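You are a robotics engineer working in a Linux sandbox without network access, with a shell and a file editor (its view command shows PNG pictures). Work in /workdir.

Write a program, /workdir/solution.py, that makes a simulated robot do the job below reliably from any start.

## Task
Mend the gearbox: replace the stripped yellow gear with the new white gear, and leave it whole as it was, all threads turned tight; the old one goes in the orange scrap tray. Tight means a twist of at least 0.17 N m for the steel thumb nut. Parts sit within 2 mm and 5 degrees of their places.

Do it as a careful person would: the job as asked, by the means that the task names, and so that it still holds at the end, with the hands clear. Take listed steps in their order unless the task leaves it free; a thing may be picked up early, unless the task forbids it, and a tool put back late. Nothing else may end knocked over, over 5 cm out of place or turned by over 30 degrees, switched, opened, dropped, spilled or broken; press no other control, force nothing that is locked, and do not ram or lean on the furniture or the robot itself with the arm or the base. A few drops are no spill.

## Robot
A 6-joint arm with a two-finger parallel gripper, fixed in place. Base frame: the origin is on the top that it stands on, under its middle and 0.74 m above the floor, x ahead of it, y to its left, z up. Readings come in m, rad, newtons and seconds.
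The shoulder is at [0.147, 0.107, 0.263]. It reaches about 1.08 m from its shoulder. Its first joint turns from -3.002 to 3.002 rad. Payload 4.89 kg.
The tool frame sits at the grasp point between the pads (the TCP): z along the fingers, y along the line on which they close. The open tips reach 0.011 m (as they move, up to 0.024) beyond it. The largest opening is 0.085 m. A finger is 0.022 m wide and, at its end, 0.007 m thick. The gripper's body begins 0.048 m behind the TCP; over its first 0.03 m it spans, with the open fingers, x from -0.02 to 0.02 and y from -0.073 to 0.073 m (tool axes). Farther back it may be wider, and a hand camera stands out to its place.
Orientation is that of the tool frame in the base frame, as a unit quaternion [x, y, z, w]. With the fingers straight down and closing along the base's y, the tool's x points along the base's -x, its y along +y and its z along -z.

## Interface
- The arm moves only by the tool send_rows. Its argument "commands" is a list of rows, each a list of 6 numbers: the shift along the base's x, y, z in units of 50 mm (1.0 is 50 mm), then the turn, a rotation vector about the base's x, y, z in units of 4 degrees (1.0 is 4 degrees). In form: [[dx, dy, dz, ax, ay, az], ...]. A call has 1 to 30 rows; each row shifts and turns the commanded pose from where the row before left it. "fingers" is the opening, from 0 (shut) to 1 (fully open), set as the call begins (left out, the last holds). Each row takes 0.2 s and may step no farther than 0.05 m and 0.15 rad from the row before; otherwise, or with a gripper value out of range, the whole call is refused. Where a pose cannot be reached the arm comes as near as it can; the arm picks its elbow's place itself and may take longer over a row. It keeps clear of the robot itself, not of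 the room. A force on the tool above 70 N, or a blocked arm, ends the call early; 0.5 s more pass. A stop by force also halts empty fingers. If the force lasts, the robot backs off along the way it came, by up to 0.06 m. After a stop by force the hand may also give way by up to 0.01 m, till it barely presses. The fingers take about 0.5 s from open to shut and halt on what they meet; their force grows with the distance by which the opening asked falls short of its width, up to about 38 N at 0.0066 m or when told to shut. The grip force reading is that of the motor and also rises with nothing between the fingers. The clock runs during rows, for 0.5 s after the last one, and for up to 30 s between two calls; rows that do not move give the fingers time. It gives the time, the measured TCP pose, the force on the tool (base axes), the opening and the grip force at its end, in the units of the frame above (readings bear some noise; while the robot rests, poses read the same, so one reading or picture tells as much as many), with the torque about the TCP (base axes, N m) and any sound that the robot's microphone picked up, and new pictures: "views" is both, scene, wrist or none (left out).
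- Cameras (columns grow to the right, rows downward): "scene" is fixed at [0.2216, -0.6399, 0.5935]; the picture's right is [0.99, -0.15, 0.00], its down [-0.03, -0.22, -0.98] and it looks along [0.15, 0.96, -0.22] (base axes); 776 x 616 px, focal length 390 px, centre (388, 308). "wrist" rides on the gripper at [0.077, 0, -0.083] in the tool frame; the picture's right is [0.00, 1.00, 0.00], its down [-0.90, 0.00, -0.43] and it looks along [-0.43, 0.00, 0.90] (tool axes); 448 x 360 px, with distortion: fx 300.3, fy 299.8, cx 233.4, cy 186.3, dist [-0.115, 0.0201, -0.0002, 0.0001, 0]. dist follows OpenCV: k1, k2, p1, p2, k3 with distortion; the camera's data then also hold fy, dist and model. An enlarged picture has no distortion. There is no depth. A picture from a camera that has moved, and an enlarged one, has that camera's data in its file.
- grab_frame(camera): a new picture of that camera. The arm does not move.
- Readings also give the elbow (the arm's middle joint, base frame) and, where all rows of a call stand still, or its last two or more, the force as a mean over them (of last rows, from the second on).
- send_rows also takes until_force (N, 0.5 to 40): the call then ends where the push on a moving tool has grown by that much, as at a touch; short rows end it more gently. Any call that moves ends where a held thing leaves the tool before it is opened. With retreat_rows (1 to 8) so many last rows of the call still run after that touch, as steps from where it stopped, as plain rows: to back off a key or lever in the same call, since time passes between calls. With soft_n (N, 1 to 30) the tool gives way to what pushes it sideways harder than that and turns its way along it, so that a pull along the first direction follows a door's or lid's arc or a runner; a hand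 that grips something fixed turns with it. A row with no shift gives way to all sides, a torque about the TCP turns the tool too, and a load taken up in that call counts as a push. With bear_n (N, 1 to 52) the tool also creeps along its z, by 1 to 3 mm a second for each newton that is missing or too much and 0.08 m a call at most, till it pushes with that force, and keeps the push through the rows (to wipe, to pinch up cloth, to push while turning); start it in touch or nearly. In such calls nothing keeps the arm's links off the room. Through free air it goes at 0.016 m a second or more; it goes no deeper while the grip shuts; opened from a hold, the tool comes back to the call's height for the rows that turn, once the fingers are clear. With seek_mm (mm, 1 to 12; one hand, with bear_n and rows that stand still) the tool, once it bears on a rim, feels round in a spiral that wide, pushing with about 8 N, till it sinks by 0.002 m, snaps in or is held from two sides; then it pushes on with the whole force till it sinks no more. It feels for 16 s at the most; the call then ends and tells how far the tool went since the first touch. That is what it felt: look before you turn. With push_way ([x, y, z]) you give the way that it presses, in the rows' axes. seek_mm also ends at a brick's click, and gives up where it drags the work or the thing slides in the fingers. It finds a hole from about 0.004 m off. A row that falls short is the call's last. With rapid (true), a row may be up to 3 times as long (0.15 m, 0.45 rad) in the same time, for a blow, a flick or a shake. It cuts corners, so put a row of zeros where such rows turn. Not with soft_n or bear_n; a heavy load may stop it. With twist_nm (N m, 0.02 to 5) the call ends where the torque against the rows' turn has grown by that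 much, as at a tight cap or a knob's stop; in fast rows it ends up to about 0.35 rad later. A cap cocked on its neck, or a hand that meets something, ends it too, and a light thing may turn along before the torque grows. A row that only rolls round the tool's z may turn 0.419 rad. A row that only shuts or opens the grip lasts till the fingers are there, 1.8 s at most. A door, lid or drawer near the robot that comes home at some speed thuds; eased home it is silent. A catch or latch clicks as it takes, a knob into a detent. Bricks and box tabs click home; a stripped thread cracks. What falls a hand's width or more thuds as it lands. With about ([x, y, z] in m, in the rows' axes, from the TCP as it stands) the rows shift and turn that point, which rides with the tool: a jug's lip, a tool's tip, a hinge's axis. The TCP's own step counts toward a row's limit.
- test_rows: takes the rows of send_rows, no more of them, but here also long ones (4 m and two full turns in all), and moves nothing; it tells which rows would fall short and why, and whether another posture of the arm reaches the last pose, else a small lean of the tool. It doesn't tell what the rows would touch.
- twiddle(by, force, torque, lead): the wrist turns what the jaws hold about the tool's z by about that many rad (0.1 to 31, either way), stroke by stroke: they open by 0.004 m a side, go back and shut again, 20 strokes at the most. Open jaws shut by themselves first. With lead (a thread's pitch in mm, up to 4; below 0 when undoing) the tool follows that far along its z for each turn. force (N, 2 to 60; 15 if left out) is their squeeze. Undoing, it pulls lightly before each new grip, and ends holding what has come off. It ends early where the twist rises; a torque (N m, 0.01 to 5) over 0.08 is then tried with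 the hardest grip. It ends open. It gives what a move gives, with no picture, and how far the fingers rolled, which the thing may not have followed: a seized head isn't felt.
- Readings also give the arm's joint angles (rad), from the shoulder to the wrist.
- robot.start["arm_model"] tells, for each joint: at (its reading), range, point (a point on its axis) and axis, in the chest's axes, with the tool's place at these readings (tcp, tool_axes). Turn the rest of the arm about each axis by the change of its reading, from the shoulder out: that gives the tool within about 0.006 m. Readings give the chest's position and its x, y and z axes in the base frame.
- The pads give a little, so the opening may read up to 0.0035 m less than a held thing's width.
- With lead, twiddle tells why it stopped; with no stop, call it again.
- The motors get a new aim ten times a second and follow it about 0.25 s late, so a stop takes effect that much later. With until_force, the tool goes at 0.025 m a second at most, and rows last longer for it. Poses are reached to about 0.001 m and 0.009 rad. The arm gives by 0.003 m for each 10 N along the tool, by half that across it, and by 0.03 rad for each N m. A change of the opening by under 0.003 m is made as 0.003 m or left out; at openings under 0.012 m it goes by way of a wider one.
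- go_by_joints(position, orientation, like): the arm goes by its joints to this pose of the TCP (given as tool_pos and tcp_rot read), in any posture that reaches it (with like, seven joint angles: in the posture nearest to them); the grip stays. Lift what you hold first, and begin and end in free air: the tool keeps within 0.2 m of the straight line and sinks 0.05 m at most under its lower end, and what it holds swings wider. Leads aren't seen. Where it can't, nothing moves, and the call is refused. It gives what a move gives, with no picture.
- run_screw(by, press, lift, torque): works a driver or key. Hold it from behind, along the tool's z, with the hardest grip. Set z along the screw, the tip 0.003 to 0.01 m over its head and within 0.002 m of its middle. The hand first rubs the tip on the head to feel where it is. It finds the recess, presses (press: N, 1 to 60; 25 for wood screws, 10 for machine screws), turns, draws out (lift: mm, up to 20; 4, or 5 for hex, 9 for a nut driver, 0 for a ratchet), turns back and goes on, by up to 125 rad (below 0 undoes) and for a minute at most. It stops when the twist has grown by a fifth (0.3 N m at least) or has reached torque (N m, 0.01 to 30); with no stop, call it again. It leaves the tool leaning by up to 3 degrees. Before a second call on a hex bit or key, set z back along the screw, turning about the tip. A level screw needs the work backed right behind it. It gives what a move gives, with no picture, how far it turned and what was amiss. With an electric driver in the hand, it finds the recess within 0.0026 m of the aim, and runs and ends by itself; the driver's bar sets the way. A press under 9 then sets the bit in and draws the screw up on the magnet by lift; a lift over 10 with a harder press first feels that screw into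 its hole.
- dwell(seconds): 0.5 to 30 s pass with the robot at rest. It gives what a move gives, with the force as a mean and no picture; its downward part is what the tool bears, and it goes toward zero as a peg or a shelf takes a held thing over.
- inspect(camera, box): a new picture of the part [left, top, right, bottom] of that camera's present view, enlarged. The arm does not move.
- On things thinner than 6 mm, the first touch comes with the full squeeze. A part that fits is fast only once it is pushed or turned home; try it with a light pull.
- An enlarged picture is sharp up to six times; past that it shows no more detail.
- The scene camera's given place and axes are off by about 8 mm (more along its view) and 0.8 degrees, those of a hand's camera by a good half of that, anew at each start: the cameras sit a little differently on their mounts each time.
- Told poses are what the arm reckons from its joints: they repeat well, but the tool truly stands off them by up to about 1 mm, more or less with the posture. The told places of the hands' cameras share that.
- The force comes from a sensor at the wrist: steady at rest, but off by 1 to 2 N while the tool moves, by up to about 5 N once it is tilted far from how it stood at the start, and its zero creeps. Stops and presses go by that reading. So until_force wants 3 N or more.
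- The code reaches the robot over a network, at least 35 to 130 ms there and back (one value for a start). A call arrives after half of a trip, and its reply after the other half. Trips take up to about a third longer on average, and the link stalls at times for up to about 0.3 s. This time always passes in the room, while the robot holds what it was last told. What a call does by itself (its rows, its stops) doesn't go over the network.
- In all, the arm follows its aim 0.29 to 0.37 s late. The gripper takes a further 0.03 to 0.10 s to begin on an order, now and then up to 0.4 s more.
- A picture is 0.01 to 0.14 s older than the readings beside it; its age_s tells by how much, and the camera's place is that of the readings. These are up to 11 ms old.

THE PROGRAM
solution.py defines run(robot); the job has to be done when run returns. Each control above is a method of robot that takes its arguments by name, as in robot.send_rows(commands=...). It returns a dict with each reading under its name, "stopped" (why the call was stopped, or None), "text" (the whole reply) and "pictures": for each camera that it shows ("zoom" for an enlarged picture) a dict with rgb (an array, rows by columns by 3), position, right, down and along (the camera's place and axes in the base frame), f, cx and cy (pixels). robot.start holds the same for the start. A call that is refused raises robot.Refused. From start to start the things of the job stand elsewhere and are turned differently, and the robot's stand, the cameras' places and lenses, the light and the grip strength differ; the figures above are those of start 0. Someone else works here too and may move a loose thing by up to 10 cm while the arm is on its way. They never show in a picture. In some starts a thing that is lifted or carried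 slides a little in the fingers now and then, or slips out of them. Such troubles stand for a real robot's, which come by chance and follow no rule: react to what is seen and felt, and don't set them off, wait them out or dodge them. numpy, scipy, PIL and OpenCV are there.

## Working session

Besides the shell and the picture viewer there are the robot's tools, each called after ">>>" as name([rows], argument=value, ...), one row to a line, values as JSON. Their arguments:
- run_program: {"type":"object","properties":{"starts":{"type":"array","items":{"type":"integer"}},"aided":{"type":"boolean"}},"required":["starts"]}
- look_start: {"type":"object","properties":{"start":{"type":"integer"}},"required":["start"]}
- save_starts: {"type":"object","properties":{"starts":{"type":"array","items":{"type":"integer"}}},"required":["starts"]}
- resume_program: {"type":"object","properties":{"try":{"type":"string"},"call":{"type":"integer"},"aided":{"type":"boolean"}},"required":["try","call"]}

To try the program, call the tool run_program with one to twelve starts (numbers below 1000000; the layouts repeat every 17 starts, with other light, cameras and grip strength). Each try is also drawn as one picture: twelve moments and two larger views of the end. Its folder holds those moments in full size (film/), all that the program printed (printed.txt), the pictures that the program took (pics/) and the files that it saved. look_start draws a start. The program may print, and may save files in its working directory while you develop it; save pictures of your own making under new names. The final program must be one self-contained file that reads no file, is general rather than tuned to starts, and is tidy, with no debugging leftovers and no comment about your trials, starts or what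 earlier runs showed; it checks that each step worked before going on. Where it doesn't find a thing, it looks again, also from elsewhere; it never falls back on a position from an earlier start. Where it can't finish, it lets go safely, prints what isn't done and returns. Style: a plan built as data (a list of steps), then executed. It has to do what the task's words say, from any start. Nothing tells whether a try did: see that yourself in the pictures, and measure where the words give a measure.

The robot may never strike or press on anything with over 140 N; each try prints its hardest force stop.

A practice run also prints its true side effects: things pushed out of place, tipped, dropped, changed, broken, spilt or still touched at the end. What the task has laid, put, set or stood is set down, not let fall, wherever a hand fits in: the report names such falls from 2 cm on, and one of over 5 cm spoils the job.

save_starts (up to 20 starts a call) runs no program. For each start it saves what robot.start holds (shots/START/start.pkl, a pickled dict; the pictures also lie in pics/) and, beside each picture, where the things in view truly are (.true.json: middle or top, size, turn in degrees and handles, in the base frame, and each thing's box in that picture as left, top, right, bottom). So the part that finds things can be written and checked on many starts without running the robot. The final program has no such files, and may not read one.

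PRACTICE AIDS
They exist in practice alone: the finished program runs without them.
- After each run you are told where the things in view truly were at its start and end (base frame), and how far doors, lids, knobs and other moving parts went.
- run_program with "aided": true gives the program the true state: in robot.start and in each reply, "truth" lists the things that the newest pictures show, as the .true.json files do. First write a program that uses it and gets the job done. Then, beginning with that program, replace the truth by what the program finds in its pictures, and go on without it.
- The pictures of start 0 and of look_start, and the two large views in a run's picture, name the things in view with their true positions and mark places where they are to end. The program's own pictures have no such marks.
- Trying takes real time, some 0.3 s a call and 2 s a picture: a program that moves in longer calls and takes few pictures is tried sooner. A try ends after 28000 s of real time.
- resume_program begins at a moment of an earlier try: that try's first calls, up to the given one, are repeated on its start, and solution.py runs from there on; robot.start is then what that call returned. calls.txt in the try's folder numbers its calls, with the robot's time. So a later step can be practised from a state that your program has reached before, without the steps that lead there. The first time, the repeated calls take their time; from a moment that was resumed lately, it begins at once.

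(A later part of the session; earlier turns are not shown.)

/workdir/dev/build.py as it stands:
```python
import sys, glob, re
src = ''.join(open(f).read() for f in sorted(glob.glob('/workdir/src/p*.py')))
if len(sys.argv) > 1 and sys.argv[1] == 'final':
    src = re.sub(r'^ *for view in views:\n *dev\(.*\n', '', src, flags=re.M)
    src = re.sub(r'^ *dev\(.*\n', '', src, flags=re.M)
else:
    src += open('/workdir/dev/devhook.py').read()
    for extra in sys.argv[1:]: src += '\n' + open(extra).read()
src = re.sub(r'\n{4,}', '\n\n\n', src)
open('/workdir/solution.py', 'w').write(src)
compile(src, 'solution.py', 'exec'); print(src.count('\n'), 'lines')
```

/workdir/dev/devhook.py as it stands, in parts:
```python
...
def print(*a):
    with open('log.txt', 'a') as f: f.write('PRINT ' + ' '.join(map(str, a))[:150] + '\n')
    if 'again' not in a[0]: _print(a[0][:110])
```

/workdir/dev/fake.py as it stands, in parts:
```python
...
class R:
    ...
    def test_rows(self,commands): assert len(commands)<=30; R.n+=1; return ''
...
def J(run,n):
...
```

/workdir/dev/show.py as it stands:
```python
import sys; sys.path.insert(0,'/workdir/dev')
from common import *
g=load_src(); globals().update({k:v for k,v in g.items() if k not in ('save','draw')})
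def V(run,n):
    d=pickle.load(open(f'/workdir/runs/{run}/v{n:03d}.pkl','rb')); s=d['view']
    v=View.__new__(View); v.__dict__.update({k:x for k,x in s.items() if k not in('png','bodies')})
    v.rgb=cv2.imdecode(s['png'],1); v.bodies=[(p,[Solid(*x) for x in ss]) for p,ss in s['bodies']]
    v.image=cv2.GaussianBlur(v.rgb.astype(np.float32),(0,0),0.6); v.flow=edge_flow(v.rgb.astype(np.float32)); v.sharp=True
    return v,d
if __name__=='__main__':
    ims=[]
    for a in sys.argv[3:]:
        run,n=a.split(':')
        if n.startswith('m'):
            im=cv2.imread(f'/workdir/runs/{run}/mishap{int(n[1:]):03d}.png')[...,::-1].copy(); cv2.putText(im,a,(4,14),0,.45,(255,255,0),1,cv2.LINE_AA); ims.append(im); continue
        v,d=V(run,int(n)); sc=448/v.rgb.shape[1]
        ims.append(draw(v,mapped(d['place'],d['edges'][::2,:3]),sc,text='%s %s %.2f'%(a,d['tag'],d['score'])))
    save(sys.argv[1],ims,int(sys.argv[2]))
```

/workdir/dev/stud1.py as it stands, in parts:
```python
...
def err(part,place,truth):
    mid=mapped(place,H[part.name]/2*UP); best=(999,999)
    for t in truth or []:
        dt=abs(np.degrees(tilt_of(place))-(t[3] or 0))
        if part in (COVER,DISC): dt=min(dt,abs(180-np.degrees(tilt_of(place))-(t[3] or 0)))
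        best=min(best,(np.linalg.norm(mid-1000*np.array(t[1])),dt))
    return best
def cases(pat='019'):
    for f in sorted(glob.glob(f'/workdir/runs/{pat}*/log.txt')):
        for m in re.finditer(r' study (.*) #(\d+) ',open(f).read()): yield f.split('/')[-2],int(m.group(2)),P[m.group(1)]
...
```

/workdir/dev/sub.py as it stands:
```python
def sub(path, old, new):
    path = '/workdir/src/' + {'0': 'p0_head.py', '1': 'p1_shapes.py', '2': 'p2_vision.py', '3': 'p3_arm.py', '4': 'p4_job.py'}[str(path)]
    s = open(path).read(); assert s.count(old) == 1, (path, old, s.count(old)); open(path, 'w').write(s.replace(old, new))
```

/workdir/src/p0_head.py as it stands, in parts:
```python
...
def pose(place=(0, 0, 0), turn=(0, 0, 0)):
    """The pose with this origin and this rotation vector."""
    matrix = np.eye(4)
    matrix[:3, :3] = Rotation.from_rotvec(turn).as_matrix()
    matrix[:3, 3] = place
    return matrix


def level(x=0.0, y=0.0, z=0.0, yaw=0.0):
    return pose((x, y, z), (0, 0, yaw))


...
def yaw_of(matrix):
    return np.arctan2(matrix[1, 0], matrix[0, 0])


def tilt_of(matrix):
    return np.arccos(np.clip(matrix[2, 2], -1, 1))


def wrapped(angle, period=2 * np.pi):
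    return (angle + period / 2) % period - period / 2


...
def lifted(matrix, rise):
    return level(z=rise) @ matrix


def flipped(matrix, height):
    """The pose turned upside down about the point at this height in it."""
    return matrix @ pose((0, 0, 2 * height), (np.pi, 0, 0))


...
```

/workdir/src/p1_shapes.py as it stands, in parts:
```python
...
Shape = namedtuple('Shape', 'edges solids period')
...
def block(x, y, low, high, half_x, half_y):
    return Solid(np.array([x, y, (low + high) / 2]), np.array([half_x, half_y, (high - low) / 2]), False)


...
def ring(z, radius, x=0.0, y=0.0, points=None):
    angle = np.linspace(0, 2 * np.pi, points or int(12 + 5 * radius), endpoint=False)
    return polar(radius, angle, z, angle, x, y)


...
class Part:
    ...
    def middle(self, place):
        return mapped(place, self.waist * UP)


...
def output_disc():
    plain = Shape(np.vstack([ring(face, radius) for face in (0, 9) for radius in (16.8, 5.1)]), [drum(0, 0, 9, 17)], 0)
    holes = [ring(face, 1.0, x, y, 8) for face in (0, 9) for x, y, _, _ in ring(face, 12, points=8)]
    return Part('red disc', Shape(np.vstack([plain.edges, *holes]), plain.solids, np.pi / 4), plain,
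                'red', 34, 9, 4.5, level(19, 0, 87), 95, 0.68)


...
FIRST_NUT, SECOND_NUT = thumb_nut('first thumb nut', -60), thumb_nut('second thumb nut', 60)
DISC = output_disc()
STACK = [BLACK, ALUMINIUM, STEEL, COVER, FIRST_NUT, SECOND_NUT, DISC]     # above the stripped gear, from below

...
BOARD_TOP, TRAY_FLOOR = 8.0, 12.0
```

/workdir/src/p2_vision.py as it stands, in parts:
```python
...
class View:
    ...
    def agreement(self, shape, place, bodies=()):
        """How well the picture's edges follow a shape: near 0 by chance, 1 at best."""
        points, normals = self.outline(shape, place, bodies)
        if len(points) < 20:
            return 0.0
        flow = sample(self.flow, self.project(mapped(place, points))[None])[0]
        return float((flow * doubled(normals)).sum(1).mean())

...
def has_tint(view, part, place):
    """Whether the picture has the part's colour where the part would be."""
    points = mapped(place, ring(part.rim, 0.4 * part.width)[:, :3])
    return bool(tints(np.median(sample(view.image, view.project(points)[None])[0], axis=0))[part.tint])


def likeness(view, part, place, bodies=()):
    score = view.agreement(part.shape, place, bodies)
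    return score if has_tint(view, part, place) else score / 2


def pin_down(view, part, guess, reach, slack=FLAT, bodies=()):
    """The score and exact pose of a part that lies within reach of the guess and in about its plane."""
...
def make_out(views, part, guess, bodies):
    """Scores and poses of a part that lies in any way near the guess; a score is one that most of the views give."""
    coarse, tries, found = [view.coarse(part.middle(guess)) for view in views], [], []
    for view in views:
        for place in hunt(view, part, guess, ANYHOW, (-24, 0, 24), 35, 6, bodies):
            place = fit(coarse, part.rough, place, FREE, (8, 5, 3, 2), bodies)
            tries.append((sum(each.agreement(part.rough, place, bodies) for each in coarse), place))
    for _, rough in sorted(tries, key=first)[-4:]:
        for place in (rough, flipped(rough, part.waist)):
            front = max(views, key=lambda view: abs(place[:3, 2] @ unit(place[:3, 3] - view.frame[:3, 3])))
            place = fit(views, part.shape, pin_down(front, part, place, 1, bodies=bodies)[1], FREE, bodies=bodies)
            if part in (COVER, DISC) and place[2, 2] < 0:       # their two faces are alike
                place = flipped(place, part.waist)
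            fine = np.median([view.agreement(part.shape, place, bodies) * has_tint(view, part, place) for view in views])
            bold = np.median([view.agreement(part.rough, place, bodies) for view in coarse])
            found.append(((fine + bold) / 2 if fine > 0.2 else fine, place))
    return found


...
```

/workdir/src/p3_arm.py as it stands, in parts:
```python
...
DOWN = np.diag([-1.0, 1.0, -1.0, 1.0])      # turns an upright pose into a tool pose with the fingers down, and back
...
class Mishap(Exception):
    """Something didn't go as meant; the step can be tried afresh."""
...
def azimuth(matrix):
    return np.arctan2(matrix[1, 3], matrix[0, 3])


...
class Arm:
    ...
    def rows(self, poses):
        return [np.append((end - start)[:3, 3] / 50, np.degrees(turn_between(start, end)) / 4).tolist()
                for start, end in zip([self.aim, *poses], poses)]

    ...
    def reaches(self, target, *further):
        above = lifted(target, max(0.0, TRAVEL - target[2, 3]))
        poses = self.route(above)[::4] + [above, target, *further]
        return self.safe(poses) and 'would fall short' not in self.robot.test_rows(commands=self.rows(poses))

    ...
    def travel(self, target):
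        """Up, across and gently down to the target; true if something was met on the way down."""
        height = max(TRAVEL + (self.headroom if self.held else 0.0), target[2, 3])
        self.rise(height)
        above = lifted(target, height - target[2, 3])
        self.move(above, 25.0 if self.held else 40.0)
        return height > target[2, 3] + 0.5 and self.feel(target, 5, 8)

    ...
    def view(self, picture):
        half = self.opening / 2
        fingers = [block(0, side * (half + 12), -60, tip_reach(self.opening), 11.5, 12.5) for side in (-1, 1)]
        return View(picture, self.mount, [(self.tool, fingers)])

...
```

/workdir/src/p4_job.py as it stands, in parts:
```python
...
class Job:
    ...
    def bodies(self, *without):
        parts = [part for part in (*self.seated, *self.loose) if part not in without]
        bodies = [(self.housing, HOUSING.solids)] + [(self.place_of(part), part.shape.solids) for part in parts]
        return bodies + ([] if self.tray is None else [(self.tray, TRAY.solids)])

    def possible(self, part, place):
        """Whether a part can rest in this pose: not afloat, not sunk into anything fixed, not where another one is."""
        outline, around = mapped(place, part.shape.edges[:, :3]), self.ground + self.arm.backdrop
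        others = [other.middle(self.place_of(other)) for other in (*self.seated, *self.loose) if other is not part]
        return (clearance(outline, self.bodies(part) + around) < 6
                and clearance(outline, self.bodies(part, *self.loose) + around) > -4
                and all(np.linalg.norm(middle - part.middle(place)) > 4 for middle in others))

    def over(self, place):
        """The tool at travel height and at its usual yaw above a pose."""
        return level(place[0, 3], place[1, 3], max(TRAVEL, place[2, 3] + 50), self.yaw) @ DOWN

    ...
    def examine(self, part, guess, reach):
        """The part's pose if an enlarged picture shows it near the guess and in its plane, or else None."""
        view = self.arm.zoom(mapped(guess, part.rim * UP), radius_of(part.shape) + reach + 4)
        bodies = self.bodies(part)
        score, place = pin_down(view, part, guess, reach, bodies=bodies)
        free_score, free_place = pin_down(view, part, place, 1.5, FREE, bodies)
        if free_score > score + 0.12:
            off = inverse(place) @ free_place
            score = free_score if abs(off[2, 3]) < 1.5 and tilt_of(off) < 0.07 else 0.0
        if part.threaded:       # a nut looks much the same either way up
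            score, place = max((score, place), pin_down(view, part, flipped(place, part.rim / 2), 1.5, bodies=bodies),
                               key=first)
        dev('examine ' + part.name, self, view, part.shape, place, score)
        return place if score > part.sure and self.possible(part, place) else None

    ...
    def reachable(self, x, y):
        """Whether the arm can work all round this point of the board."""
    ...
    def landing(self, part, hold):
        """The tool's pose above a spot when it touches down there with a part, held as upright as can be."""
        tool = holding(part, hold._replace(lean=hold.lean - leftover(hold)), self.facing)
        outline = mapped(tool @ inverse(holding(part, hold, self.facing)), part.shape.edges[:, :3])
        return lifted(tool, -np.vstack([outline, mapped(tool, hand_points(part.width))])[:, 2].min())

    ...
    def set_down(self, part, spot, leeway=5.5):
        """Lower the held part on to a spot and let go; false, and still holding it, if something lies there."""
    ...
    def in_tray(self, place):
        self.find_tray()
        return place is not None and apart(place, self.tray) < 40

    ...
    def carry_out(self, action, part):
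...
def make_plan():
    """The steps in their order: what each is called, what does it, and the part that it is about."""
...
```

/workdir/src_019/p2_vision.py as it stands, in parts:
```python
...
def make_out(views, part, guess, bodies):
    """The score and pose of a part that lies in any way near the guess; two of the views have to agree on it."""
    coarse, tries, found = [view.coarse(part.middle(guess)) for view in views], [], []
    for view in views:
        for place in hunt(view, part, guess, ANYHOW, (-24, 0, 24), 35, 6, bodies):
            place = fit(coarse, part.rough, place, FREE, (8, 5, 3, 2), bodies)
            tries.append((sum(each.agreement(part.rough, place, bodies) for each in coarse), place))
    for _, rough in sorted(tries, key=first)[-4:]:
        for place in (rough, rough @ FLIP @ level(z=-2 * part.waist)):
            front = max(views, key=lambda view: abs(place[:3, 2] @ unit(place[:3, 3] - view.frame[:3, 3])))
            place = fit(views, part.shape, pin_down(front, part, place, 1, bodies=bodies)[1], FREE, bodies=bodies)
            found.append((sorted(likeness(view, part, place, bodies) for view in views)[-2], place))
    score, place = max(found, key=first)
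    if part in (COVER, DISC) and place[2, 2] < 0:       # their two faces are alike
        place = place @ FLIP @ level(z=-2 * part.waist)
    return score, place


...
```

```bash
cd /workdir && for s in 201 207 208 209; do echo == $s; awk '/step put the first/{p=1} /step put the second/{p=0} p' runs/021_start$s/log.txt | grep -v "housing #" | cut -c1-290 | tail -n +5; done
```

```text
== 201
1000.1 in hand first thumb nut #71 s=0.95 at [484.5 95.5 112.2] yaw -3.2 tilt 1.7 rel [-0.15 0.66 24.83][0.1 -1.7]
1005.6 push 0 -0.7 first thumb nut tcp [483.8 95.2 116.3] yaw 0.1 lean [-0.11 0.11] F [0.6 0.4 0.6] M [-0.02 0.03 -0.05] w 23.3 ff 48 stopped in row 14: the force on the tool changed by as much as was ask 
1056.7 do up tcp [483.5 95.8 114.2] yaw -139.4 lean [0.16 0.55] F [0.0 -0.1 0.1] M [0.01 -0.04 -0.04] w 35.2 ff 0  fingers rolled: 14.992 strokes: 6
1123.1 do up tcp [483.0 95.2 112.5] yaw -139.8 lean [0.98 -0.01] F [-0.4 0.1 -0.4] M [0.02 -0.09 -0.05] w 35.2 ff 0  fingers rolled: 14.992 strokes: 6
1173.5 do up tcp [483.0 96.1 112.3] yaw -46.4 lean [0.29 0.38] F [-0.1 -0.3 -0.5] M [0.05 -0.05 -0.03] w 35.2 ff 0 the twist at the wrist rose to the torque asked for fingers rolled: 8.116 strokes: 5
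1196.3 do up tcp [483.0 96.2 112.3] yaw -5.0 lean [-0.11 0.12] F [0.2 0.0 -0.4] M [-0.01 -0.02 -0.03] w 35.2 ff 0 the twist at the wrist rose to the torque asked for fingers rolled: 0.0 strokes: 2
1203.0 examine first thumb nut #76 s=0.93 at [483.2 96.7 85.6] yaw -2.7 tilt 0.0
== 207
 995.5 in hand first thumb nut #71 s=0.94 at [484.7 95.5 110.2] yaw -4.3 tilt 0.3 rel [-0.20 0.13 26.88][0.2 -0.2]
1000.4 push 0 -0.5 first thumb nut tcp [484.8 95.1 119.0] yaw -0.2 lean [-0.11 0.11] F [0.2 0.1 -2.6] M [-0.06 -0.03 0.03] w 23.2 ff 43 stopped in row 13: the force on the tool changed by as much as was ask 
1050.7 do up tcp [484.3 95.2 118.9] yaw -139.6 lean [-0.23 -0.70] F [0.1 0.2 0.0] M [-0.03 0.00 0.03] w 35.2 ff 0  fingers rolled: 14.992 strokes: 6
1115.3 do up tcp [483.6 95.2 114.4] yaw -140.3 lean [0.72 0.38] F [-0.5 0.4 -0.3] M [-0.05 -0.06 0.02] w 35.2 ff 0  fingers rolled: 14.992 strokes: 6
1176.3 do up tcp [483.4 95.0 113.0] yaw -26.8 lean [0.03 0.11] F [0.2 0.0 -0.4] M [-0.01 0.02 0.03] w 35.6 ff 0 the twist at the wrist rose to the torque asked for fingers rolled: 10.804 strokes: 6
1198.6 do up tcp [482.6 95.2 113.4] yaw -2.9 lean [-0.11 0.00] F [0.1 0.4 0.1] M [-0.08 0.03 0.04] w 35.2 ff 0 the twist at the wrist rose to the torque asked for fingers rolled: 0.0 strokes: 2
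1205.2 examine first thumb nut #76 s=0.91 at [482.3 95.1 86.1] yaw -4.1 tilt 0.0
== 208
1540.6 in hand first thumb nut #124 s=0.93 at [484.4 97.7 110.9] yaw -0.3 tilt 1.2 rel [0.22 0.46 25.27][0.2 -1.0]
1545.7 push 0 -0.3 first thumb nut tcp [485.3 97.3 117.3] yaw -0.3 lean [0.23 0.34] F [0.8 0.0 1.2] M [0.09 0.05 0.01] w 23.5 ff 45 stopped in row 14: the force on the tool changed by as much as was ask 
1596.1 do up tcp [485.1 96.8 114.0] yaw -139.9 lean [0.53 -0.78] F [0.8 -0.8 0.5] M [0.15 0.07 -0.01] w 35.3 ff 0  fingers rolled: 14.992 strokes: 6
1660.5 do up tcp [485.2 97.1 113.5] yaw -140.1 lean [0.79 0.17] F [1.4 -0.4 0.3] M [0.07 0.19 0.01] w 35.3 ff 0  fingers rolled: 14.992 strokes: 6
1711.5 do up tcp [484.2 97.3 112.2] yaw -57.0 lean [0.30 -0.16] F [0.8 -1.0 -0.1] M [0.16 0.09 0.00] w 35.3 ff 0 the twist at the wrist rose to the torque asked for fingers rolled: 8.221 strokes: 5
1734.5 do up tcp [483.3 97.4 112.8] yaw -7.1 lean [-0.36 -0.21] F [0.7 0.2 0.6] M [0.01 0.06 0.01] w 35.3 ff 0 the twist at the wrist rose to the torque asked for fingers rolled: 0.0 strokes: 2
1740.8 examine first thumb nut #129 s=0.92 at [483.0 97.7 85.8] yaw -5.2 tilt 0.0
== 209
1044.1 in hand first thumb nut #72 s=0.95 at [484.3 94.1 110.3] yaw 1.9 tilt 1.6 rel [0.37 -0.35 26.62][0.1 1.9]
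1049.3 push 0 -0.1 first thumb nut tcp [484.9 94.6 119.2] yaw -0.2 lean [-0.34 0.00] F [-0.6 -0.5 0.8] M [0.09 0.02 -0.02] w 23.6 ff 36 stopped in row 15: the force on the tool changed by as much as was ask 
1100.2 do up tcp [484.6 94.3 117.0] yaw -139.6 lean [0.93 0.46] F [-0.5 -0.8 0.4] M [0.13 -0.06 -0.01] w 35.5 ff 0  fingers rolled: 14.992 strokes: 6
1166.8 do up tcp [484.5 93.8 115.3] yaw -139.0 lean [-0.05 -0.51] F [0.1 -1.2 0.4] M [0.18 0.02 -0.01] w 35.2 ff 0  fingers rolled: 14.992 strokes: 6
1218.0 do up tcp [483.5 94.0 113.0] yaw -48.5 lean [-0.06 0.15] F [-0.1 -0.6 0.4] M [0.09 0.00 -0.01] w 35.5 ff 0 the twist at the wrist rose to the torque asked for fingers rolled: 8.098 strokes: 5
1241.6 do up tcp [483.5 93.7 114.0] yaw -9.4 lean [0.47 0.08] F [-0.1 -1.1 0.2] M [0.16 -0.01 0.00] w 35.5 ff 0 the twist at the wrist rose to the torque asked for fingers rolled: 0.0 strokes: 2
1248.3 examine first thumb nut #77 s=0.91 at [482.9 93.9 86.2] yaw -7.5 tilt 0.0
```

```bash
cd /workdir && awk '/step put the yellow/{p=1} p' runs/021_start214/log.txt | grep -v "housing #" | cut -c1-220 | head -24; grep -H PRINT runs/021*/log.txt | cut -c11-120
```

```text
 769.3 step put the yellow gear in the scrap tray
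 774.8 examine yellow gear #37 s=0.64 at [94.9 -482.9 41.7] yaw -90.5 tilt 0.0
 774.8 grip [0. 0. 2.] opening 61 room inf tcp [95.3 -482.8 136.5] yaw -89.8 lean [0.16 0.00] F [0.4 -0.8 0.1] M [0.10 0.04 0.01] w 55.5 ff 0  
 785.5 gripped yellow gear tcp [95.3 -483.4 64.6] yaw -90.0 lean [0.16 -0.00] F [0.0 -0.5 0.6] M [0.07 0.02 0.04] w 47.4 ff 44  
 793.8 tray #38 s=0.86 at [164.6 -254.6 0.0] yaw 89.7 tilt 0.0
PRINT the arm could not reach where it was sent; trying again
 800.5 mishap tcp [164.8 -254.6 61.4] yaw -90.2 lean [0.08 0.08] F [0.3 -1.3 0.3] M [0.18 0.04 0.04] w 47.4 ff 44  
        truth 
 800.5 gave upTraceback (most recent call last):
  File "solution.py", line 1449, in run
    job.carry_out(action, part)
    ~~~~~~~~~~~~~^^^^^^^^^^^^^^
  File "solution.py", line 1423, in carry_out
    self.recover(part)
    ~~~~~~~~~~~~^^^^^^
  File "solution.py", line 1400, in recover
    self.lay_aside(arm.held)
    ~~~~~~~~~~~~~~^^^^^^^^^^
  File "solution.py", line 1209, in lay_aside
    raise Stuck(f'there is no room on the board for the {part.name}')
<run_path>.Stuck: there is no room on the board for the yellow gear
 tcp [164.8 -254.6 61.4] yaw -90.2 lean [0.08 0.08] F [0.3 -1.3 0.3] M [0.18 0.04 0.04] w 47.4 ff 44  
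PRINT Gave up: there is no room on the board for the yellow gear. Not done: put the yellow gear in the scrap tray; put the white gear on; put the black gear
tart201/log.txt:PRINT The gearbox is mended.
tart202/log.txt:PRINT the fingers met something on their way down; trying again
tart202/log.txt:PRINT The gearbox is mended.
tart203/log.txt:PRINT the first thumb nut did not go on; trying again
tart203/log.txt:PRINT The gearbox is mended.
tart204/log.txt:PRINT The gearbox is mended.
tart205/log.txt:PRINT the blue cover slipped out of the fingers; trying again
tart205/log.txt:PRINT The gearbox is mended.
tart206/log.txt:PRINT the fingers met something on their way down; trying again
tart206/log.txt:PRINT The gearbox is mended.
tart207/log.txt:PRINT The gearbox is mended.
tart208/log.txt:PRINT the first thumb nut slipped out of the fingers; trying again
tart208/log.txt:PRINT the first thumb nut has to be laid straight first; trying again
tart208/log.txt:PRINT the first thumb nut slipped out of the fingers; trying again
tart208/log.txt:PRINT the first thumb nut has to be laid straight first; trying again
tart208/log.txt:PRINT the first thumb nut has to be laid straight first; trying again
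tart208/log.txt:PRINT The gearbox is mended.
tart209/log.txt:PRINT the first thumb nut slipped out of the fingers; trying again
tart209/log.txt:PRINT the white gear slipped out of the fingers; trying again
tart209/log.txt:PRINT The gearbox is mended.
tart214/log.txt:PRINT the arm could not reach where it was sent; trying again
tart214/log.txt:PRINT Gave up: there is no room on the board for the yellow gear. Not done: put the yellow gea
```

```bash
cd /workdir && for r in 017_start112 016_start10 014_start10; do awk '/step put the yellow/{p=1} /step put the white/{p=0} p' runs/$r/log.txt | grep -v "housing #" | cut -c1-200 | tail -n +4; done; grep -n "def scrap" -A22 src_017/p4_job.py; grep -n "def follow" -A16 src_017/p3_arm.py; tail -12 runs/021_start214/calls.txt; grep PRINT -B4 -A2 runs/021_start202/log.txt runs/021_start206/log.txt runs/021_start203/log.txt -h | grep -v "housing #"| cut -c1-220
```

```text
381:    def scrap(self, part):
382-        arm = self.arm
383-        self.take(part)
384-        arm.travel(self.over(self.tray))
385-        views = (view for _, view in self.overviews(self.tray))
386-        while (tray := spot_tray(view := arm.look())) is None:
387-            if next(views, None) is None:
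388-                raise Stuck('the scrap tray is not to be seen')
389-        self.tray = tray
390-        dev('tray', self, view, TRAY, self.tray, view.agreement(TRAY, self.tray))
391-        yaw = yaw_of(self.housing) + wrapped(yaw_of(tray) - yaw_of(self.housing), np.pi / 2)
392-        spot = level(*tray[:2, 3], TRAY_FLOOR, yaw)
393-        if not self.set_down(part, spot):
394-            self.lay_aside(part)
395-            raise Mishap('something is in the way in the tray')
396-        if self.examine(part, spot, 10) is None:
397-            raise Mishap(f'the {part.name} does not lie in the tray')
398-
399-    def install(self, part):
400-        arm = self.arm
401-        self.take(part)
402-        if not self.put_on(part):
403-            self.lay_aside(part)
89:    def follow(self, poses, **options):
90-        """Run through the poses, one a row; true if the arm was stopped on the way."""
91-        for start in range(0, len(poses), 30):
92-            batch = poses[start:start + 30]
93-            self.reading = self.robot.send_rows(commands=self.rows(batch), **options)
94-            self.aim = batch[-1]
95-            short = 'out of reach' in self.reading['text']
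96-            if short or self.reading['stopped']:
97-                self.aim = self.tool
98-                break
99-        self.check_hold()
100-        if short:
101-            raise OutOfReach('the arm could not reach where it was sent')
102-        return bool(self.reading['stopped'])
103-
104-    def wrist_angle(self, target):
105-        """About where the last joint would stand with the tool at the target."""
273 785.5 s send_rows
274 788.2 s send_rows
275 790.6 s send_rows
276 793.8 s send_rows
277 793.9 s grab_frame
278 796.5 s send_rows
279 800.5 s send_rows
280 800.5 s grab_frame
281 837.3 s send_rows
282 838.4 s send_rows
283 840.2 s send_rows
284 844.2 s send_rows
 888.9 examine steel gear #60 s=0.79 at [562.4 95.2 68.3] yaw -0.4 tilt 0.0
 888.9 step put the blue cover on
 892.3 examine blue cover #61 s=0.99 at [543.6 -6.1 8.3] yaw -0.2 tilt 0.0
 892.3 grip [0. 0. 2.] opening 44 room 8.0 tcp [543.7 -6.1 136.9] yaw -0.3 lean [0.11 -0.00] F [0.1 0.7 0.3] M [-0.11 0.03 -0.01] w 50.8 ff 0  
PRINT the fingers met something on their way down; trying again
 902.9 mishap tcp [543.5 -5.9 37.9] yaw 0.1 lean [0.11 -0.11] F [0.5 0.2 2.2] M [-0.02 0.10 -0.02] w 44.0 ff 0 stopped in row 9: the force on the tool changed by as much as was aske 
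        truth 
--
1445.5 push 0 -0.5 red disc tcp [560.8 95.7 110.5] yaw -0.1 lean [-0.46 -0.23] F [-0.2 0.2 0.5] M [-0.05 -0.05 -0.01] w 34.1 ff 44 stopped in row 5: the force on the tool changed by as much as was aske 
1451.7 examine red disc #93 s=0.94 at [561.2 95.6 87.3] yaw 0.1 tilt 0.0
1451.7 step draw the hand back
PRINT The gearbox is mended.
--
 835.2 examine black gear #50 s=0.66 at [563.0 95.0 50.0] yaw -0.0 tilt 0.0
 835.2 step put the aluminium gear on
 840.8 examine aluminium gear #51 s=0.99 at [405.6 104.8 8.0] yaw -0.4 tilt 0.0
 840.8 grip [0. 0. 2.] opening 57 room 8.0 tcp [405.5 104.6 137.1] yaw -0.1 lean [-0.11 0.00] F [0.1 1.1 -0.8] M [-0.16 0.01 0.00] w 57.6 ff 0  
PRINT the fingers met something on their way down; trying again
 853.1 mishap tcp [406.1 105.1 35.0] yaw -0.1 lean [-0.00 -0.23] F [-0.3 0.2 0.8] M [-0.14 -0.04 0.00] w 57.6 ff 0 stopped in row 9: the force on the tool changed by as much as was aske 
        truth 
--
1509.9 push 0 -0.2 red disc tcp [562.0 95.3 111.1] yaw -0.6 lean [-0.00 0.00] F [0.2 0.8 -0.7] M [-0.13 0.01 -0.01] w 33.9 ff 37 stopped in row 7: the force on the tool changed by as much as was aske 
1516.7 examine red disc #93 s=0.88 at [562.2 95.4 87.0] yaw -0.4 tilt 0.0
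1516.7 step draw the hand back
PRINT The gearbox is mended.
--
 947.0 grip [0. 0. 6.] opening 37 room 8.0 tcp [365.4 34.2 136.5] yaw -0.2 lean [0.00 0.11] F [0.1 0.0 -0.3] M [0.04 0.00 0.02] w 42.4 ff 0  
 961.1 gripped first thumb nut tcp [365.6 34.0 33.7] yaw -0.2 lean [-0.23 -0.23] F [0.0 -0.4 0.3] M [0.04 -0.02 0.03] w 23.7 ff 40  
 969.0 in hand first thumb nut #68 s=0.91 at [483.6 93.8 111.1] yaw -5.0 tilt 3.0 rel [0.11 -1.19 25.16][0.2 2.9]
PRINT the first thumb nut did not go on; trying again
 969.0 mishap tcp [483.8 95.0 136.3] yaw 0.3 lean [0.11 0.11] F [-0.4 -0.1 -0.4] M [0.00 -0.07 0.02] w 23.7 ff 40  
        truth 
--
1479.7 push 0 -0.5 red disc tcp [561.0 95.4 110.7] yaw -0.1 lean [-0.00 -0.11] F [0.0 0.3 0.1] M [-0.10 -0.04 0.04] w 34.1 ff 40 stopped in row 5: the force on the tool changed by as much as was aske 
1486.1 examine red disc #90 s=0.93 at [561.5 94.4 87.0] yaw -0.1 tilt 0.0
1486.1 step draw the hand back
PRINT The gearbox is mended.
```

```bash
cd /workdir && grep -h "touch.*yellow" runs/01[0-7]_start1{0,12}/log.txt 2>/dev/null| cut -c1-150; grep -A5 "PRINT the fingers met" runs/021_start202/log.txt runs/021_start206/log.txt -h | grep "examine\|spots"| cut -c1-150; ls runs | grep "_start10$\|_start112\|_start27\|_start44\|_start129"; grep -c . runs/017_start112/log.txt; tail -3 runs/017_start112/log.txt | cut -c1-200
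```

```text
 907.2 examine blue cover #63 s=0.21 at [551.1 6.1 8.3] yaw 179.6 tilt 0.0
 911.7 examine blue cover #65 s=0.12 at [543.5 97.9 78.3] yaw -7.9 tilt 0.0
 860.9 examine aluminium gear #53 s=0.08 at [398.5 112.3 8.0] yaw -2.7 tilt 0.0
 865.6 examine aluminium gear #55 s=0.07 at [534.7 95.1 59.0] yaw 0.2 tilt 0.0
002_start10
008_start27
010_start10
011_start10
012_start10
013_start10
014_start10
015_start10
016_start10
017_start112
018_start129
47
 613.8 housing #25 s=0.78 at [95.3 -494.0 0.8] yaw -90.3 tilt 0.0
 615.8 examine blue cover #26 s=0.91 at [95.1 -494.1 78.8] yaw -90.4 tilt 0.0
 625.1 gripped blue cover tcp [95.3 -493.9 103.4] yaw -90.4 lean [-0.00 0.00] F [-0.4 1.1 0.6] M [-0.07 -0.06 0.01] w 30.0 ff 47  
```

```bash
cd /workdir && grep -h "touch.*yellow\|tray #" runs/00[2-9]_start{10,27}/log.txt runs/01*_start{10,129}/log.txt 2>/dev/null| cut -c1-150; grep -A14 "PRINT the fingers met" runs/021_start202/log.txt runs/021_start206/log.txt -h | grep "examine"| cut -c1-150; grep -l "is mended" runs/*_start{10,27,129}/log.txt
```

```text
 907.2 examine blue cover #63 s=0.21 at [551.1 6.1 8.3] yaw 179.6 tilt 0.0
 911.7 examine blue cover #65 s=0.12 at [543.5 97.9 78.3] yaw -7.9 tilt 0.0
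 916.5 examine blue cover #67 s=0.99 at [622.3 5.3 8.0] yaw -0.5 tilt 0.0
 923.5 examine blue cover #68 s=0.99 at [622.4 5.8 8.0] yaw -0.5 tilt 0.0
 860.9 examine aluminium gear #53 s=0.08 at [398.5 112.3 8.0] yaw -2.7 tilt 0.0
 865.6 examine aluminium gear #55 s=0.07 at [534.7 95.1 59.0] yaw 0.2 tilt 0.0
 870.6 examine aluminium gear #57 s=0.99 at [394.2 155.1 8.0] yaw 3.7 tilt 0.0
 877.0 examine aluminium gear #58 s=0.99 at [394.2 155.2 8.0] yaw 3.7 tilt 0.0grep: runs/*_start27/log.txt: No such file or directory
```

```bash
cd /workdir && cat > dev/x_reach.py <<'E'
def run(robot):
    job = Job(robot)
    for name, action, part in make_plan()[:3]: job.carry_out(action, part)
    arm = job.arm; arm.travel(job.over(job.housing))
    with open('reach.txt', 'w') as f:
        for y in range(120, -161, -40):
            s = ''
            for x in range(-300, 61, 20):
                c = '.'
                for k, lean in enumerate((0, 0.15, 0.3, 0.5)):
                    p = job.bench @ level(x, y, 34)
                    t = level(*p[:3, 3], job.yaw if k == 0 else azimuth(p)) @ pose(turn=(0, lean, 0)) @ DOWN
                    if arm.reaches(t): c = '#123'[k]; break
                s += c
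            f.write('%5d ' % y + s + '\n')
        for dx, dy in ((0, 0), (20, 0), (20, 15), (20, -15), (0, 15)):
            for yaw in (0, 0.5, 1.57, -1.57):
                f.write('%s %s %s\n' % ((dx, dy), yaw, ['#' if arm.reaches(job.bench @ level(-240 + dx, 70 + dy, 34, yaw) @ pose(turn=(0, lean, 0)) @ DOWN) else '.' for lean in (0, .1, .2, .3, .4)]))
        arm.travel(lifted(job.over(job.bench @ level(-240, 70)), 0))
        t = job.bench @ level(-240, 70, 34) @ DOWN
        f.write(robot.test_rows(commands=arm.rows([t])))
E
python dev/build.py dev/x_reach.py
```

```text
1525 lines
```

>>> run_program(starts=[10], aided=true)

```text
start 10: the program crashed; ended at 110 s after 389 calls; force stops 0; side effects: none; picture: runs/022_start10/film.png
truly, at the start (base frame, m): new white gear middle [0.082, -0.68, 0.017], turned 102.0 degrees; black gear middle [0.095, -0.514, 0.059], turned -90.0 degrees; aluminium gear middle [0.095, -0.484, 0.068], turned -90.0 degrees; steel output gear middle [0.095, -0.514, 0.082], turned -90.0 degrees; blue gear cover middle [0.095, -0.495, 0.082], turned -90.0 degrees; red output disc middle [0.095, -0.514, 0.092], turned -90.0 degrees; steel thumb nut middle [0.095, -0.435, 0.093], turned -90.0 degrees; steel thumb nut middle [0.095, -0.555, 0.093], turned -90.0 degrees; gear scrap top [0.165, -0.255, 0.012], turned -90.0 degrees
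truly, at the end (base frame, m): new white gear middle [0.082, -0.68, 0.017], turned 102.0 degrees; black gear middle [0.095, -0.514, 0.059], turned -90.0 degrees; aluminium gear middle [0.095, -0.484, 0.068], turned -90.0 degrees; steel output gear middle [0.095, -0.514, 0.082], turned -90.0 degrees; blue gear cover middle [0.095, -0.495, 0.082], turned -90.0 degrees; red output disc middle [0.095, -0.514, 0.092], turned -90.0 degrees; steel thumb nut middle [0.095, -0.435, 0.093], turned -90.0 degrees; steel thumb nut middle [0.095, -0.555, 0.093], turned -90.0 degrees; stripped yellow gear middle [0.095, -0.484, 0.05], turned -90.0 degrees; gear scrap top [0.165, -0.255, 0.012], turned -90.0 degrees; orange scrap tray middle [0.165, -0.255, 0.021], turned -90.0 degrees; gearbox leaflet middle [0.366, -0.435, 0.133], turned -85.0 degrees; gearbox housing middle [0.095, -0.495, 0.053], turned -90.0 degrees; green work board middle [0.075, -0.495, 0.009], turned -90.0 degrees; teal t-shirt middle [0.305, -0.021, 0.039], its own corners (two of the hem, then the upper outer ends) [[0.3, -0.102, 0.006], [0.282, -0.026, 0.005], [0.403, -0.004, 0.005], [0.232, -0.082, 0.007]], the middle of its top edge [0.358, 0.071, 0.006], 17% lying open; white basket middle [0.315, -0.03, 0.04], turned 0.0 degrees
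Traceback (most recent call last):
  File "solution.py", line 1525, in run
    f.write(robot.test_rows(commands=arm.rows([t])))
    ~~~~~~~^^^^^^^^^^^^^^^^^^^^^^^^^^^^^^^^^^^^^^^^^
TypeError: write() argument must be str, not dict
```

```bash
cd /workdir && cat runs/022_start10/reach.txt | tr -d "[]',"; grep "gap " runs/021_start214/log.txt | cut -c1-260
```

```text
  120 ...................
   80 ...................
   40 ..21###############
    0 ...111111##########
  -40 .....33222111######
  -80 ............333221#
 -120 ................332
 -160 ..................3
(0 0) 0 . # # # #
(0 0) 0.5 . # . . .
(0 0) 1.57 . . . . .
(0 0) -1.57 . . . . .
(20 0) 0 # # # # #
(20 0) 0.5 # # . . .
(20 0) 1.57 . . . . .
(20 0) -1.57 . . . . .
(20 15) 0 . . . . .
(20 15) 0.5 . . . . .
(20 15) 1.57 # . . . .
(20 15) -1.57 . . . . .
(20 -15) 0 # # # # #
(20 -15) 0.5 # # # . .
(20 -15) 1.57 . . . . .
(20 -15) -1.57 . . . . .
(0 15) 0 . . . . .
(0 15) 0.5 . . . . .
(0 15) 1.57 # . . . .
(0 15) -1.57 . . . . .
  53.1 gap 18: {'blue ': [140.0, -100.0], 'black': [260.0, -0.0], 'alumi': [260.0, -80.0], 'first': [250.0, -150.0]} tcp [94.9 -494.0 137.4] yaw -90.5 lean [0.16 -0.00] F [0.1 0.2 0.0] M [-0.03 0.01 0.01] w 85.1 ff 0  
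  53.1 gap 10: {'blue ': [140.0, -90.0], 'black': [250.0, 0.0], 'alumi': [250.0, -70.0], 'steel': [250.0, -140.0]} tcp [94.9 -494.0 137.4] yaw -90.5 lean [0.16 -0.00] F [0.1 0.2 0.0] M [-0.03 0.01 0.01] w 85.1 ff 0  
  53.1 gap 3: {'blue ': [140.0, -80.0], 'black': [250.0, 0.0], 'alumi': [180.0, -140.0], 'steel': [240.0, -80.0], 'red d': [230.0, -140.0], 'first': [280.0, -50.0], 'secon': [280.0, -100.0]} tcp [94.9 -494.0 137.4] yaw -90.5 lean [0.16 -0.00] F [0.1 0.2 0.0] M
```

```bash
cd /workdir && python - <<'E'
import json,glob,numpy as np
for s in range(17):
    for f in sorted(glob.glob(f'shots/{s}/pics/*scene.true.json')):
        T=json.load(open(f)); T=T if isinstance(T,list) else T.get('things',T)
        h=[t for t in T if 'housing' in t['name']]
        for t in T:
            if 'leaflet' in t['name']: print(s,{k:v for k,v in t.items() if k not in('name','box')})
E
python - <<'E'
import cv2,glob,numpy as np
ims=[cv2.imread(sorted(glob.glob(f'/workdir/shots/{s}/pics/*scene.png'))[0]) for s in (4,10)]
cv2.imwrite('/workdir/v/a.png',np.hstack([i[100:520] for i in ims]))
E
```

```text
3 {'centre': [0.509, 0.408, 0.133], 'size': [0.42, 0.193, 0.265], 'yaw': 3.0, 'tilt': 0, 'foot_top_z': [0.0, 0.265]}
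5 {'centre': [0.47, 0.388, 0.133], 'size': [0.42, 0.193, 0.265], 'yaw': -1.0, 'tilt': 0, 'foot_top_z': [0.0, 0.265]}
6 {'centre': [0.465, 0.411, 0.133], 'size': [0.42, 0.193, 0.265], 'yaw': -9.0, 'tilt': 0, 'foot_top_z': [0.0, 0.265]}
7 {'centre': [0.585, 0.352, 0.133], 'size': [0.42, 0.193, 0.265], 'yaw': -2.0, 'tilt': 0, 'foot_top_z': [0.0, 0.265]}
8 {'centre': [0.534, 0.393, 0.133], 'size': [0.42, 0.193, 0.265], 'yaw': 9.0, 'tilt': 0, 'foot_top_z': [0.0, 0.265]}
11 {'centre': [0.52, 0.375, 0.133], 'size': [0.42, 0.193, 0.265], 'yaw': 6.0, 'tilt': 0, 'foot_top_z': [0.0, 0.265]}
12 {'centre': [0.452, 0.415, 0.133], 'size': [0.42, 0.193, 0.265], 'yaw': -2.0, 'tilt': 0, 'foot_top_z': [0.0, 0.265]}
14 {'centre': [0.531, 0.403, 0.133], 'size': [0.42, 0.193, 0.265], 'yaw': -7.0, 'tilt': 0, 'foot_top_z': [0.0, 0.265]}
16 {'centre': [0.532, 0.392, 0.133], 'size': [0.42, 0.193, 0.265], 'yaw': 6.0, 'tilt': 0, 'foot_top_z': [0.0, 0.265]}
```

View /workdir/v/a.png

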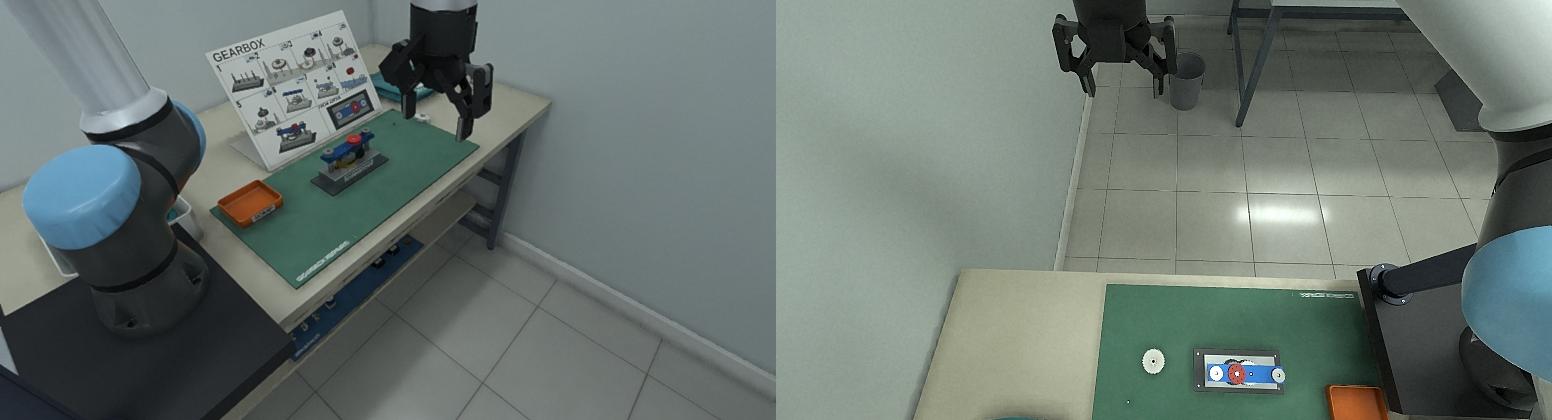

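```bash
cd /workdir && cat > /tmp/e.py <<'E'
from sub import sub
sub(4, '''        self.arm.backdrop = [(self.bench, [block(0, y + half_y + 112, 0, 300, 500, 100)])]
''', '''        easel = self.bench @ pose((0, y + half_y + 12, 0), (-0.3, 0, 0))        # the leaflet leans back
        self.arm.backdrop = [(easel, [block(0, 200, 0, 310, 500, 200)])]
''')
sub(4, '''    def reachable(self, x, y):
        """Whether the arm can work all round this point of the board."""
        corners = list(product(*[(40 * ((value - 20) // 40), 40 * ((value - 20) // 40) + 80) for value in (x, y)]))
        for corner in corners:
''', '''    def reachable(self, x, y, margin):
        """Whether the arm can work within the margin all round this point of the board."""
        for corner in product(*[((value - margin) // 30 * 30, (value + margin) // 30 * 30 + 30) for value in (x, y)]):
''')
sub(4, '''and self.reachable(x, y)
''', '''and self.reachable(x, y, gap)
''')
sub(4, '''        yaw = yaw_of(self.housing) + wrapped(yaw_of(self.tray) - yaw_of(self.housing), np.pi / 2)
        if not self.set_down(part, level(*self.tray[:2, 3], TRAY_FLOOR, yaw)):
            raise Mishap('something is in the way in the tray')
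        if not self.in_tray(self.examine(part, self.loose[part], 10)):
''', '''        yaw = yaw_of(self.housing) + wrapped(yaw_of(self.tray) - yaw_of(self.housing), np.pi / 2)
        floor = level(*self.tray[:2, 3], TRAY_FLOOR, yaw)
        spots = (floor @ pose((x, 0, abs(lean) * part.width / 2), (0, lean, 0))
                 for lean in (0, 0.15, -0.15, 0.3, -0.3) for x in (0, 18, -18))
        tool = lifted(self.landing(part, self.hold), -10)
        spot = next((spot for spot in spots if self.arm.reaches(spot @ tool)), floor)
        if not self.set_down(part, spot):
            raise Mishap('something is in the way in the tray')
        if not self.in_tray(self.examine(part, level(*spot[:2, 3], TRAY_FLOOR, yaw), 10)):
''')
E
PYTHONPATH=dev python /tmp/e.py; awk '/PRINT the first thumb nut slipped/{p=1} /step take the blue|step put the second/{p=0} p' runs/021_start208/log.txt | grep -v "housing #\|spots\|s=0.[0-4]" | cut -c1-200 | head -40; grep -n "step" runs/021_start208/log.txt | sed -n '4,9p'
```

```text
PRINT the first thumb nut slipped out of the fingers; trying again
 791.6 mishap tcp [423.1 65.1 140.1] yaw 72.0 lean [-0.35 -0.11] F [0.6 0.8 -0.7] M [-0.08 0.06 0.02] w 0.0 ff 33 stopped in row 14: the held thing left the tool; the commanded pose is heard: thud
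        truth 
 808.5 examine first thumb nut #40 s=0.87 at [456.1 65.4 22.0] yaw -0.8 tilt 180.0
 811.8 examine first thumb nut #43 s=0.96 at [453.5 65.8 8.0] yaw 2.4 tilt 0.0
 821.2 examine first thumb nut #49 s=0.71 at [456.0 64.8 8.0] yaw 2.4 tilt 0.0
 834.9 study first thumb nut #51 s=0.79 at [454.5 65.2 29.1] yaw -13.7 tilt 179.8 guess [423 65 8] truth []
 834.9 grip [0.   2.51 6.  ] opening 37 room 1.9 tcp [501.8 -14.7 178.6] yaw 135.2 lean [12.01 -12.18] F [-0.7 -0.6 -0.3] M [0.09 -0.11 -0.05] w 30.0 ff 0  
 880.5 gripped first thumb nut tcp [448.3 54.2 35.8] yaw 47.7 lean [-23.37 -24.29] F [1.6 -7.7 6.2] M [-0.14 -0.11 -0.12] w 23.3 ff 45  
PRINT the first thumb nut has to be laid straight first; trying again
 884.6 mishap tcp [447.3 57.3 165.9] yaw 47.6 lean [-22.97 -24.87] F [-0.4 0.4 0.6] M [-0.02 0.00 -0.03] w 23.3 ff 45  
        truth 
PRINT the first thumb nut slipped out of the fingers; trying again
 892.3 mishap tcp [499.6 -4.5 145.9] yaw 0.0 lean [48.18 -0.26] F [-0.5 -2.6 -0.5] M [0.16 -0.04 -0.38] w 0.0 ff 36 stopped in row 5: the held thing left the tool; the commanded pose is  heard: thud
        truth 
 908.6 examine first thumb nut #58 s=0.92 at [543.9 12.2 22.0] yaw -7.1 tilt 180.0
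 908.6 grip [0.   2.72 0.  ] opening 37 room 5.9 tcp [476.8 -3.8 240.6] yaw -0.1 lean [11.40 -0.24] F [0.5 0.2 -1.4] M [-0.03 0.09 -0.03] w 30.0 ff 0  
 924.4 gripped first thumb nut tcp [534.1 11.6 34.6] yaw 1.0 lean [-23.52 -0.55] F [0.6 0.7 2.4] M [-0.05 0.25 -0.04] w 23.5 ff 45  
PRINT the first thumb nut has to be laid straight first; trying again
 928.5 mishap tcp [533.9 11.9 167.1] yaw 1.0 lean [-23.52 -0.55] F [0.9 0.4 0.6] M [0.00 0.17 -0.04] w 23.5 ff 45  
        truth 
 941.6 touch -0.0 first thumb nut tcp [504.9 -4.0 33.3] yaw 0.0 lean [48.26 -0.26] F [-1.1 -2.9 -0.3] M [0.16 0.11 -0.39] w 23.5 ff 45 stopped in row 12: the force on the tool changed by as much as wa
1026.5 grip [0.   1.05 3.  ] opening 37 room 8.0 tcp [574.1 -81.6 187.0] yaw 134.7 lean [11.94 -11.98] F [-0.4 -1.0 -0.5] M [0.14 -0.08 -0.04] w 33.1 ff 0  
1070.5 gripped first thumb nut tcp [477.0 -5.0 39.1] yaw -0.7 lean [-26.75 -5.39] F [0.2 0.2 1.3] M [0.04 0.09 0.01] w 23.5 ff 45  
PRINT the first thumb nut has to be laid straight first; trying again
1074.4 mishap tcp [477.2 -5.1 167.8] yaw -0.7 lean [-26.62 -5.39] F [0.2 1.1 0.1] M [-0.07 0.05 -0.06] w 23.5 ff 45  
        truth 
1087.9 touch -0.1 first thumb nut tcp [502.4 -3.5 29.6] yaw -0.8 lean [48.12 0.04] F [-1.0 -2.9 -0.6] M [0.19 0.07 -0.39] w 23.5 ff 45 stopped in row 14: the force on the tool changed by as much as wa
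1097.7 examine first thumb nut #78 s=0.99 at [484.2 -4.1 7.8] yaw 2.2 tilt 0.0
1097.7 grip [0. 0. 6.] opening 37 room 8.0 tcp [485.0 -4.3 137.4] yaw -0.2 lean [0.12 0.23] F [0.8 0.2 -0.2] M [-0.03 0.10 -0.02] w 33.6 ff 0  
1111.5 gripped first thumb nut tcp [484.3 -3.8 32.6] yaw -0.2 lean [0.12 0.23] F [0.7 -0.1 0.9] M [0.03 0.09 -0.01] w 23.5 ff 45  
1125.0 touch 3.1 first thumb nut tcp [364.8 35.8 37.3] yaw -0.2 lean [-0.12 -0.34] F [0.3 -0.5 0.6] M [0.12 0.06 -0.01] w 23.5 ff 44 stopped in row 8: the force on the tool changed by as much as was a
1128.9 examine first thumb nut #79 s=0.99 at [364.3 36.3 7.8] yaw -0.6 tilt 0.0
11:  47.2 step find the white gear
26: 273.1 step choose where to lay the parts
28: 309.4 step take the red disc off
35: 345.0 step take the second thumb nut off
48: 575.4 step take the first thumb nut off
125:1128.9 step take the blue cover off
```

```bash
cd /workdir && cat > /tmp/a.py <<'E'
import sys,re; sys.path.insert(0,'/workdir/dev')
from fake import *
res=[]; BOSS=Shape(ring(18,6.7),[],0)
for f in sorted(glob.glob('/workdir/runs/019*/log.txt')+glob.glob('/workdir/runs/021*/log.txt')):
    run=f.split('/')[-2]
    for m in re.finditer(r' (examine|in hand) (\w+ thumb nut) #(\d+) s=(\S+)',open(f).read()):
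        if float(m.group(4))<0.6: continue
        v,d=V(run,int(m.group(3))); p=d['place']
        if p[2,2]<0: p=pin_down(v,FIRST_NUT,flipped(p,7),1.5)[1]
        res.append((round(v.agreement(BOSS,p),2),run[-3:],int(m.group(3)),round(d['score'],2)))
res.sort(); a=np.array([r[0] for r in res]); print(np.histogram(a,np.arange(-.4,1.01,.1))[0]); print([r for r in res if 0.08<r[0]<0.5]); print([r for r in res if r[1]=='208' and r[0]>.1])
E
python /tmp/a.py
```

```text
[ 0  0  0 62 92  4  1  0  5  6 14 27 20  7]
[(0.09, '203', 68, 0.91), (0.1, '204', 68, 0.91), (0.11, '204', 76, 0.93), (0.12, '201', 79, 0.96), (0.16, '201', 71, 0.95), (0.28, '146', 62, 0.86), (0.4, '133', 79, 0.68), (0.44, '131', 50, 0.85), (0.45, '132', 40, 0.86), (0.48, '131', 79, 0.86), (0.49, '131', 61, 0.86)]
[(0.86, '208', 49, 0.71), (0.92, '208', 58, 0.92), (0.94, '208', 43, 0.96), (0.95, '208', 40, 0.87)]
```

```bash
cd /workdir && cat > /tmp/e.py <<'E'
from sub import sub
sub(4, '''        if part.threaded:       # a nut looks much the same either way up
            score, place = max((score, place), pin_down(view, part, flipped(place, part.rim / 2), 1.5, bodies=bodies),
                               key=first)
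''', '')
sub(2, '''    score = view.agreement(part.shape, place, bodies)
    return score if has_tint(view, part, place) else score / 2
''', '''    """How well the picture shows a part in a pose; nothing for a wrong colour, or for a nut with its boss up."""
    if not has_tint(view, part, place) or part.threaded and view.agreement(UPTURNED_BOSS, place) > 0.33:
        return 0.0
    return view.agreement(part.shape, place, bodies)
''')
sub(2, '''view.agreement(part.shape, place, bodies) * has_tint(view, part, place) for''', '''likeness(view, part, place, bodies) for''')
sub(1, '''DISC = output_disc()
''', '''UPTURNED_BOSS = Shape(ring(18, 6.7), [], 0)       # all that tells a nut that lies upside down
DISC = output_disc()
''')
E
PYTHONPATH=dev python /tmp/e.py; cat > dev/stud2.py <<'E'
import sys,re; sys.path.insert(0,'/workdir/dev')
from stud1 import *
k=int(sys.argv[1]); out=[]
C=list(cases())
for run,n,part in C[k::2]:
    d=pickle.load(open(f'/workdir/runs/{run}/v{n:03d}.pkl','rb'))
    near=min([np.linalg.norm(1000*np.array(t[1])-part.middle(d['guess'])) for t in d['truth'] or []]+[999])
    if near>60 and n%6: continue
    j,v,d=J(run,n); easel=j.bench@pose((0,148,0),(-0.3,0,0)); j.arm.backdrop=[(easel,[block(0,200,0,310,500,200)])]
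    t=time.time(); found=make_out(d['views'],part,d['guess'],j.bodies(part))
    s,p=max(((s*j.possible(part,p),p) for s,p in found),key=first)
    print(run[-3:],n,part.name[:3],'near %.0f'%near,'s %.2f'%s,'e %.0f %.0f'%err(part,p,d['truth']),'tilt %.0f'%np.degrees(tilt_of(p)),'old %.2f'%d['score'],'e %.0f %.0f'%err(part,d['place'],d['truth']),'t %.0f'%(time.time()-t),flush=True)
E
(export OMP_NUM_THREADS=1; timeout 560 python dev/stud2.py 0 > /tmp/s0.txt & timeout 560 python dev/stud2.py 1 > /tmp/s1.txt; wait); cat /tmp/s0.txt /tmp/s1.txt | wc -l; echo accepted-wrong; cat /tmp/s0.txt /tmp/s1.txt | awk '$7>0.42 && ($9>3.5||$10>8)'; echo missed;  cat /tmp/s0.txt /tmp/s1.txt | awk '$7<=0.42 && $5<40'; echo right;  cat /tmp/s0.txt /tmp/s1.txt | awk '$7>0.42 && $9<=3.5&&$10<=8' | wc -l
```

```text
39
accepted-wrong
133 330 bla near 171 s 0.62 e 170 98 tilt 155 old 0.54 e 170 98 t 19
133 288 bla near 174 s 0.58 e 170 98 tilt 155 old 0.43 e 171 98 t 18
missed
right
36
```

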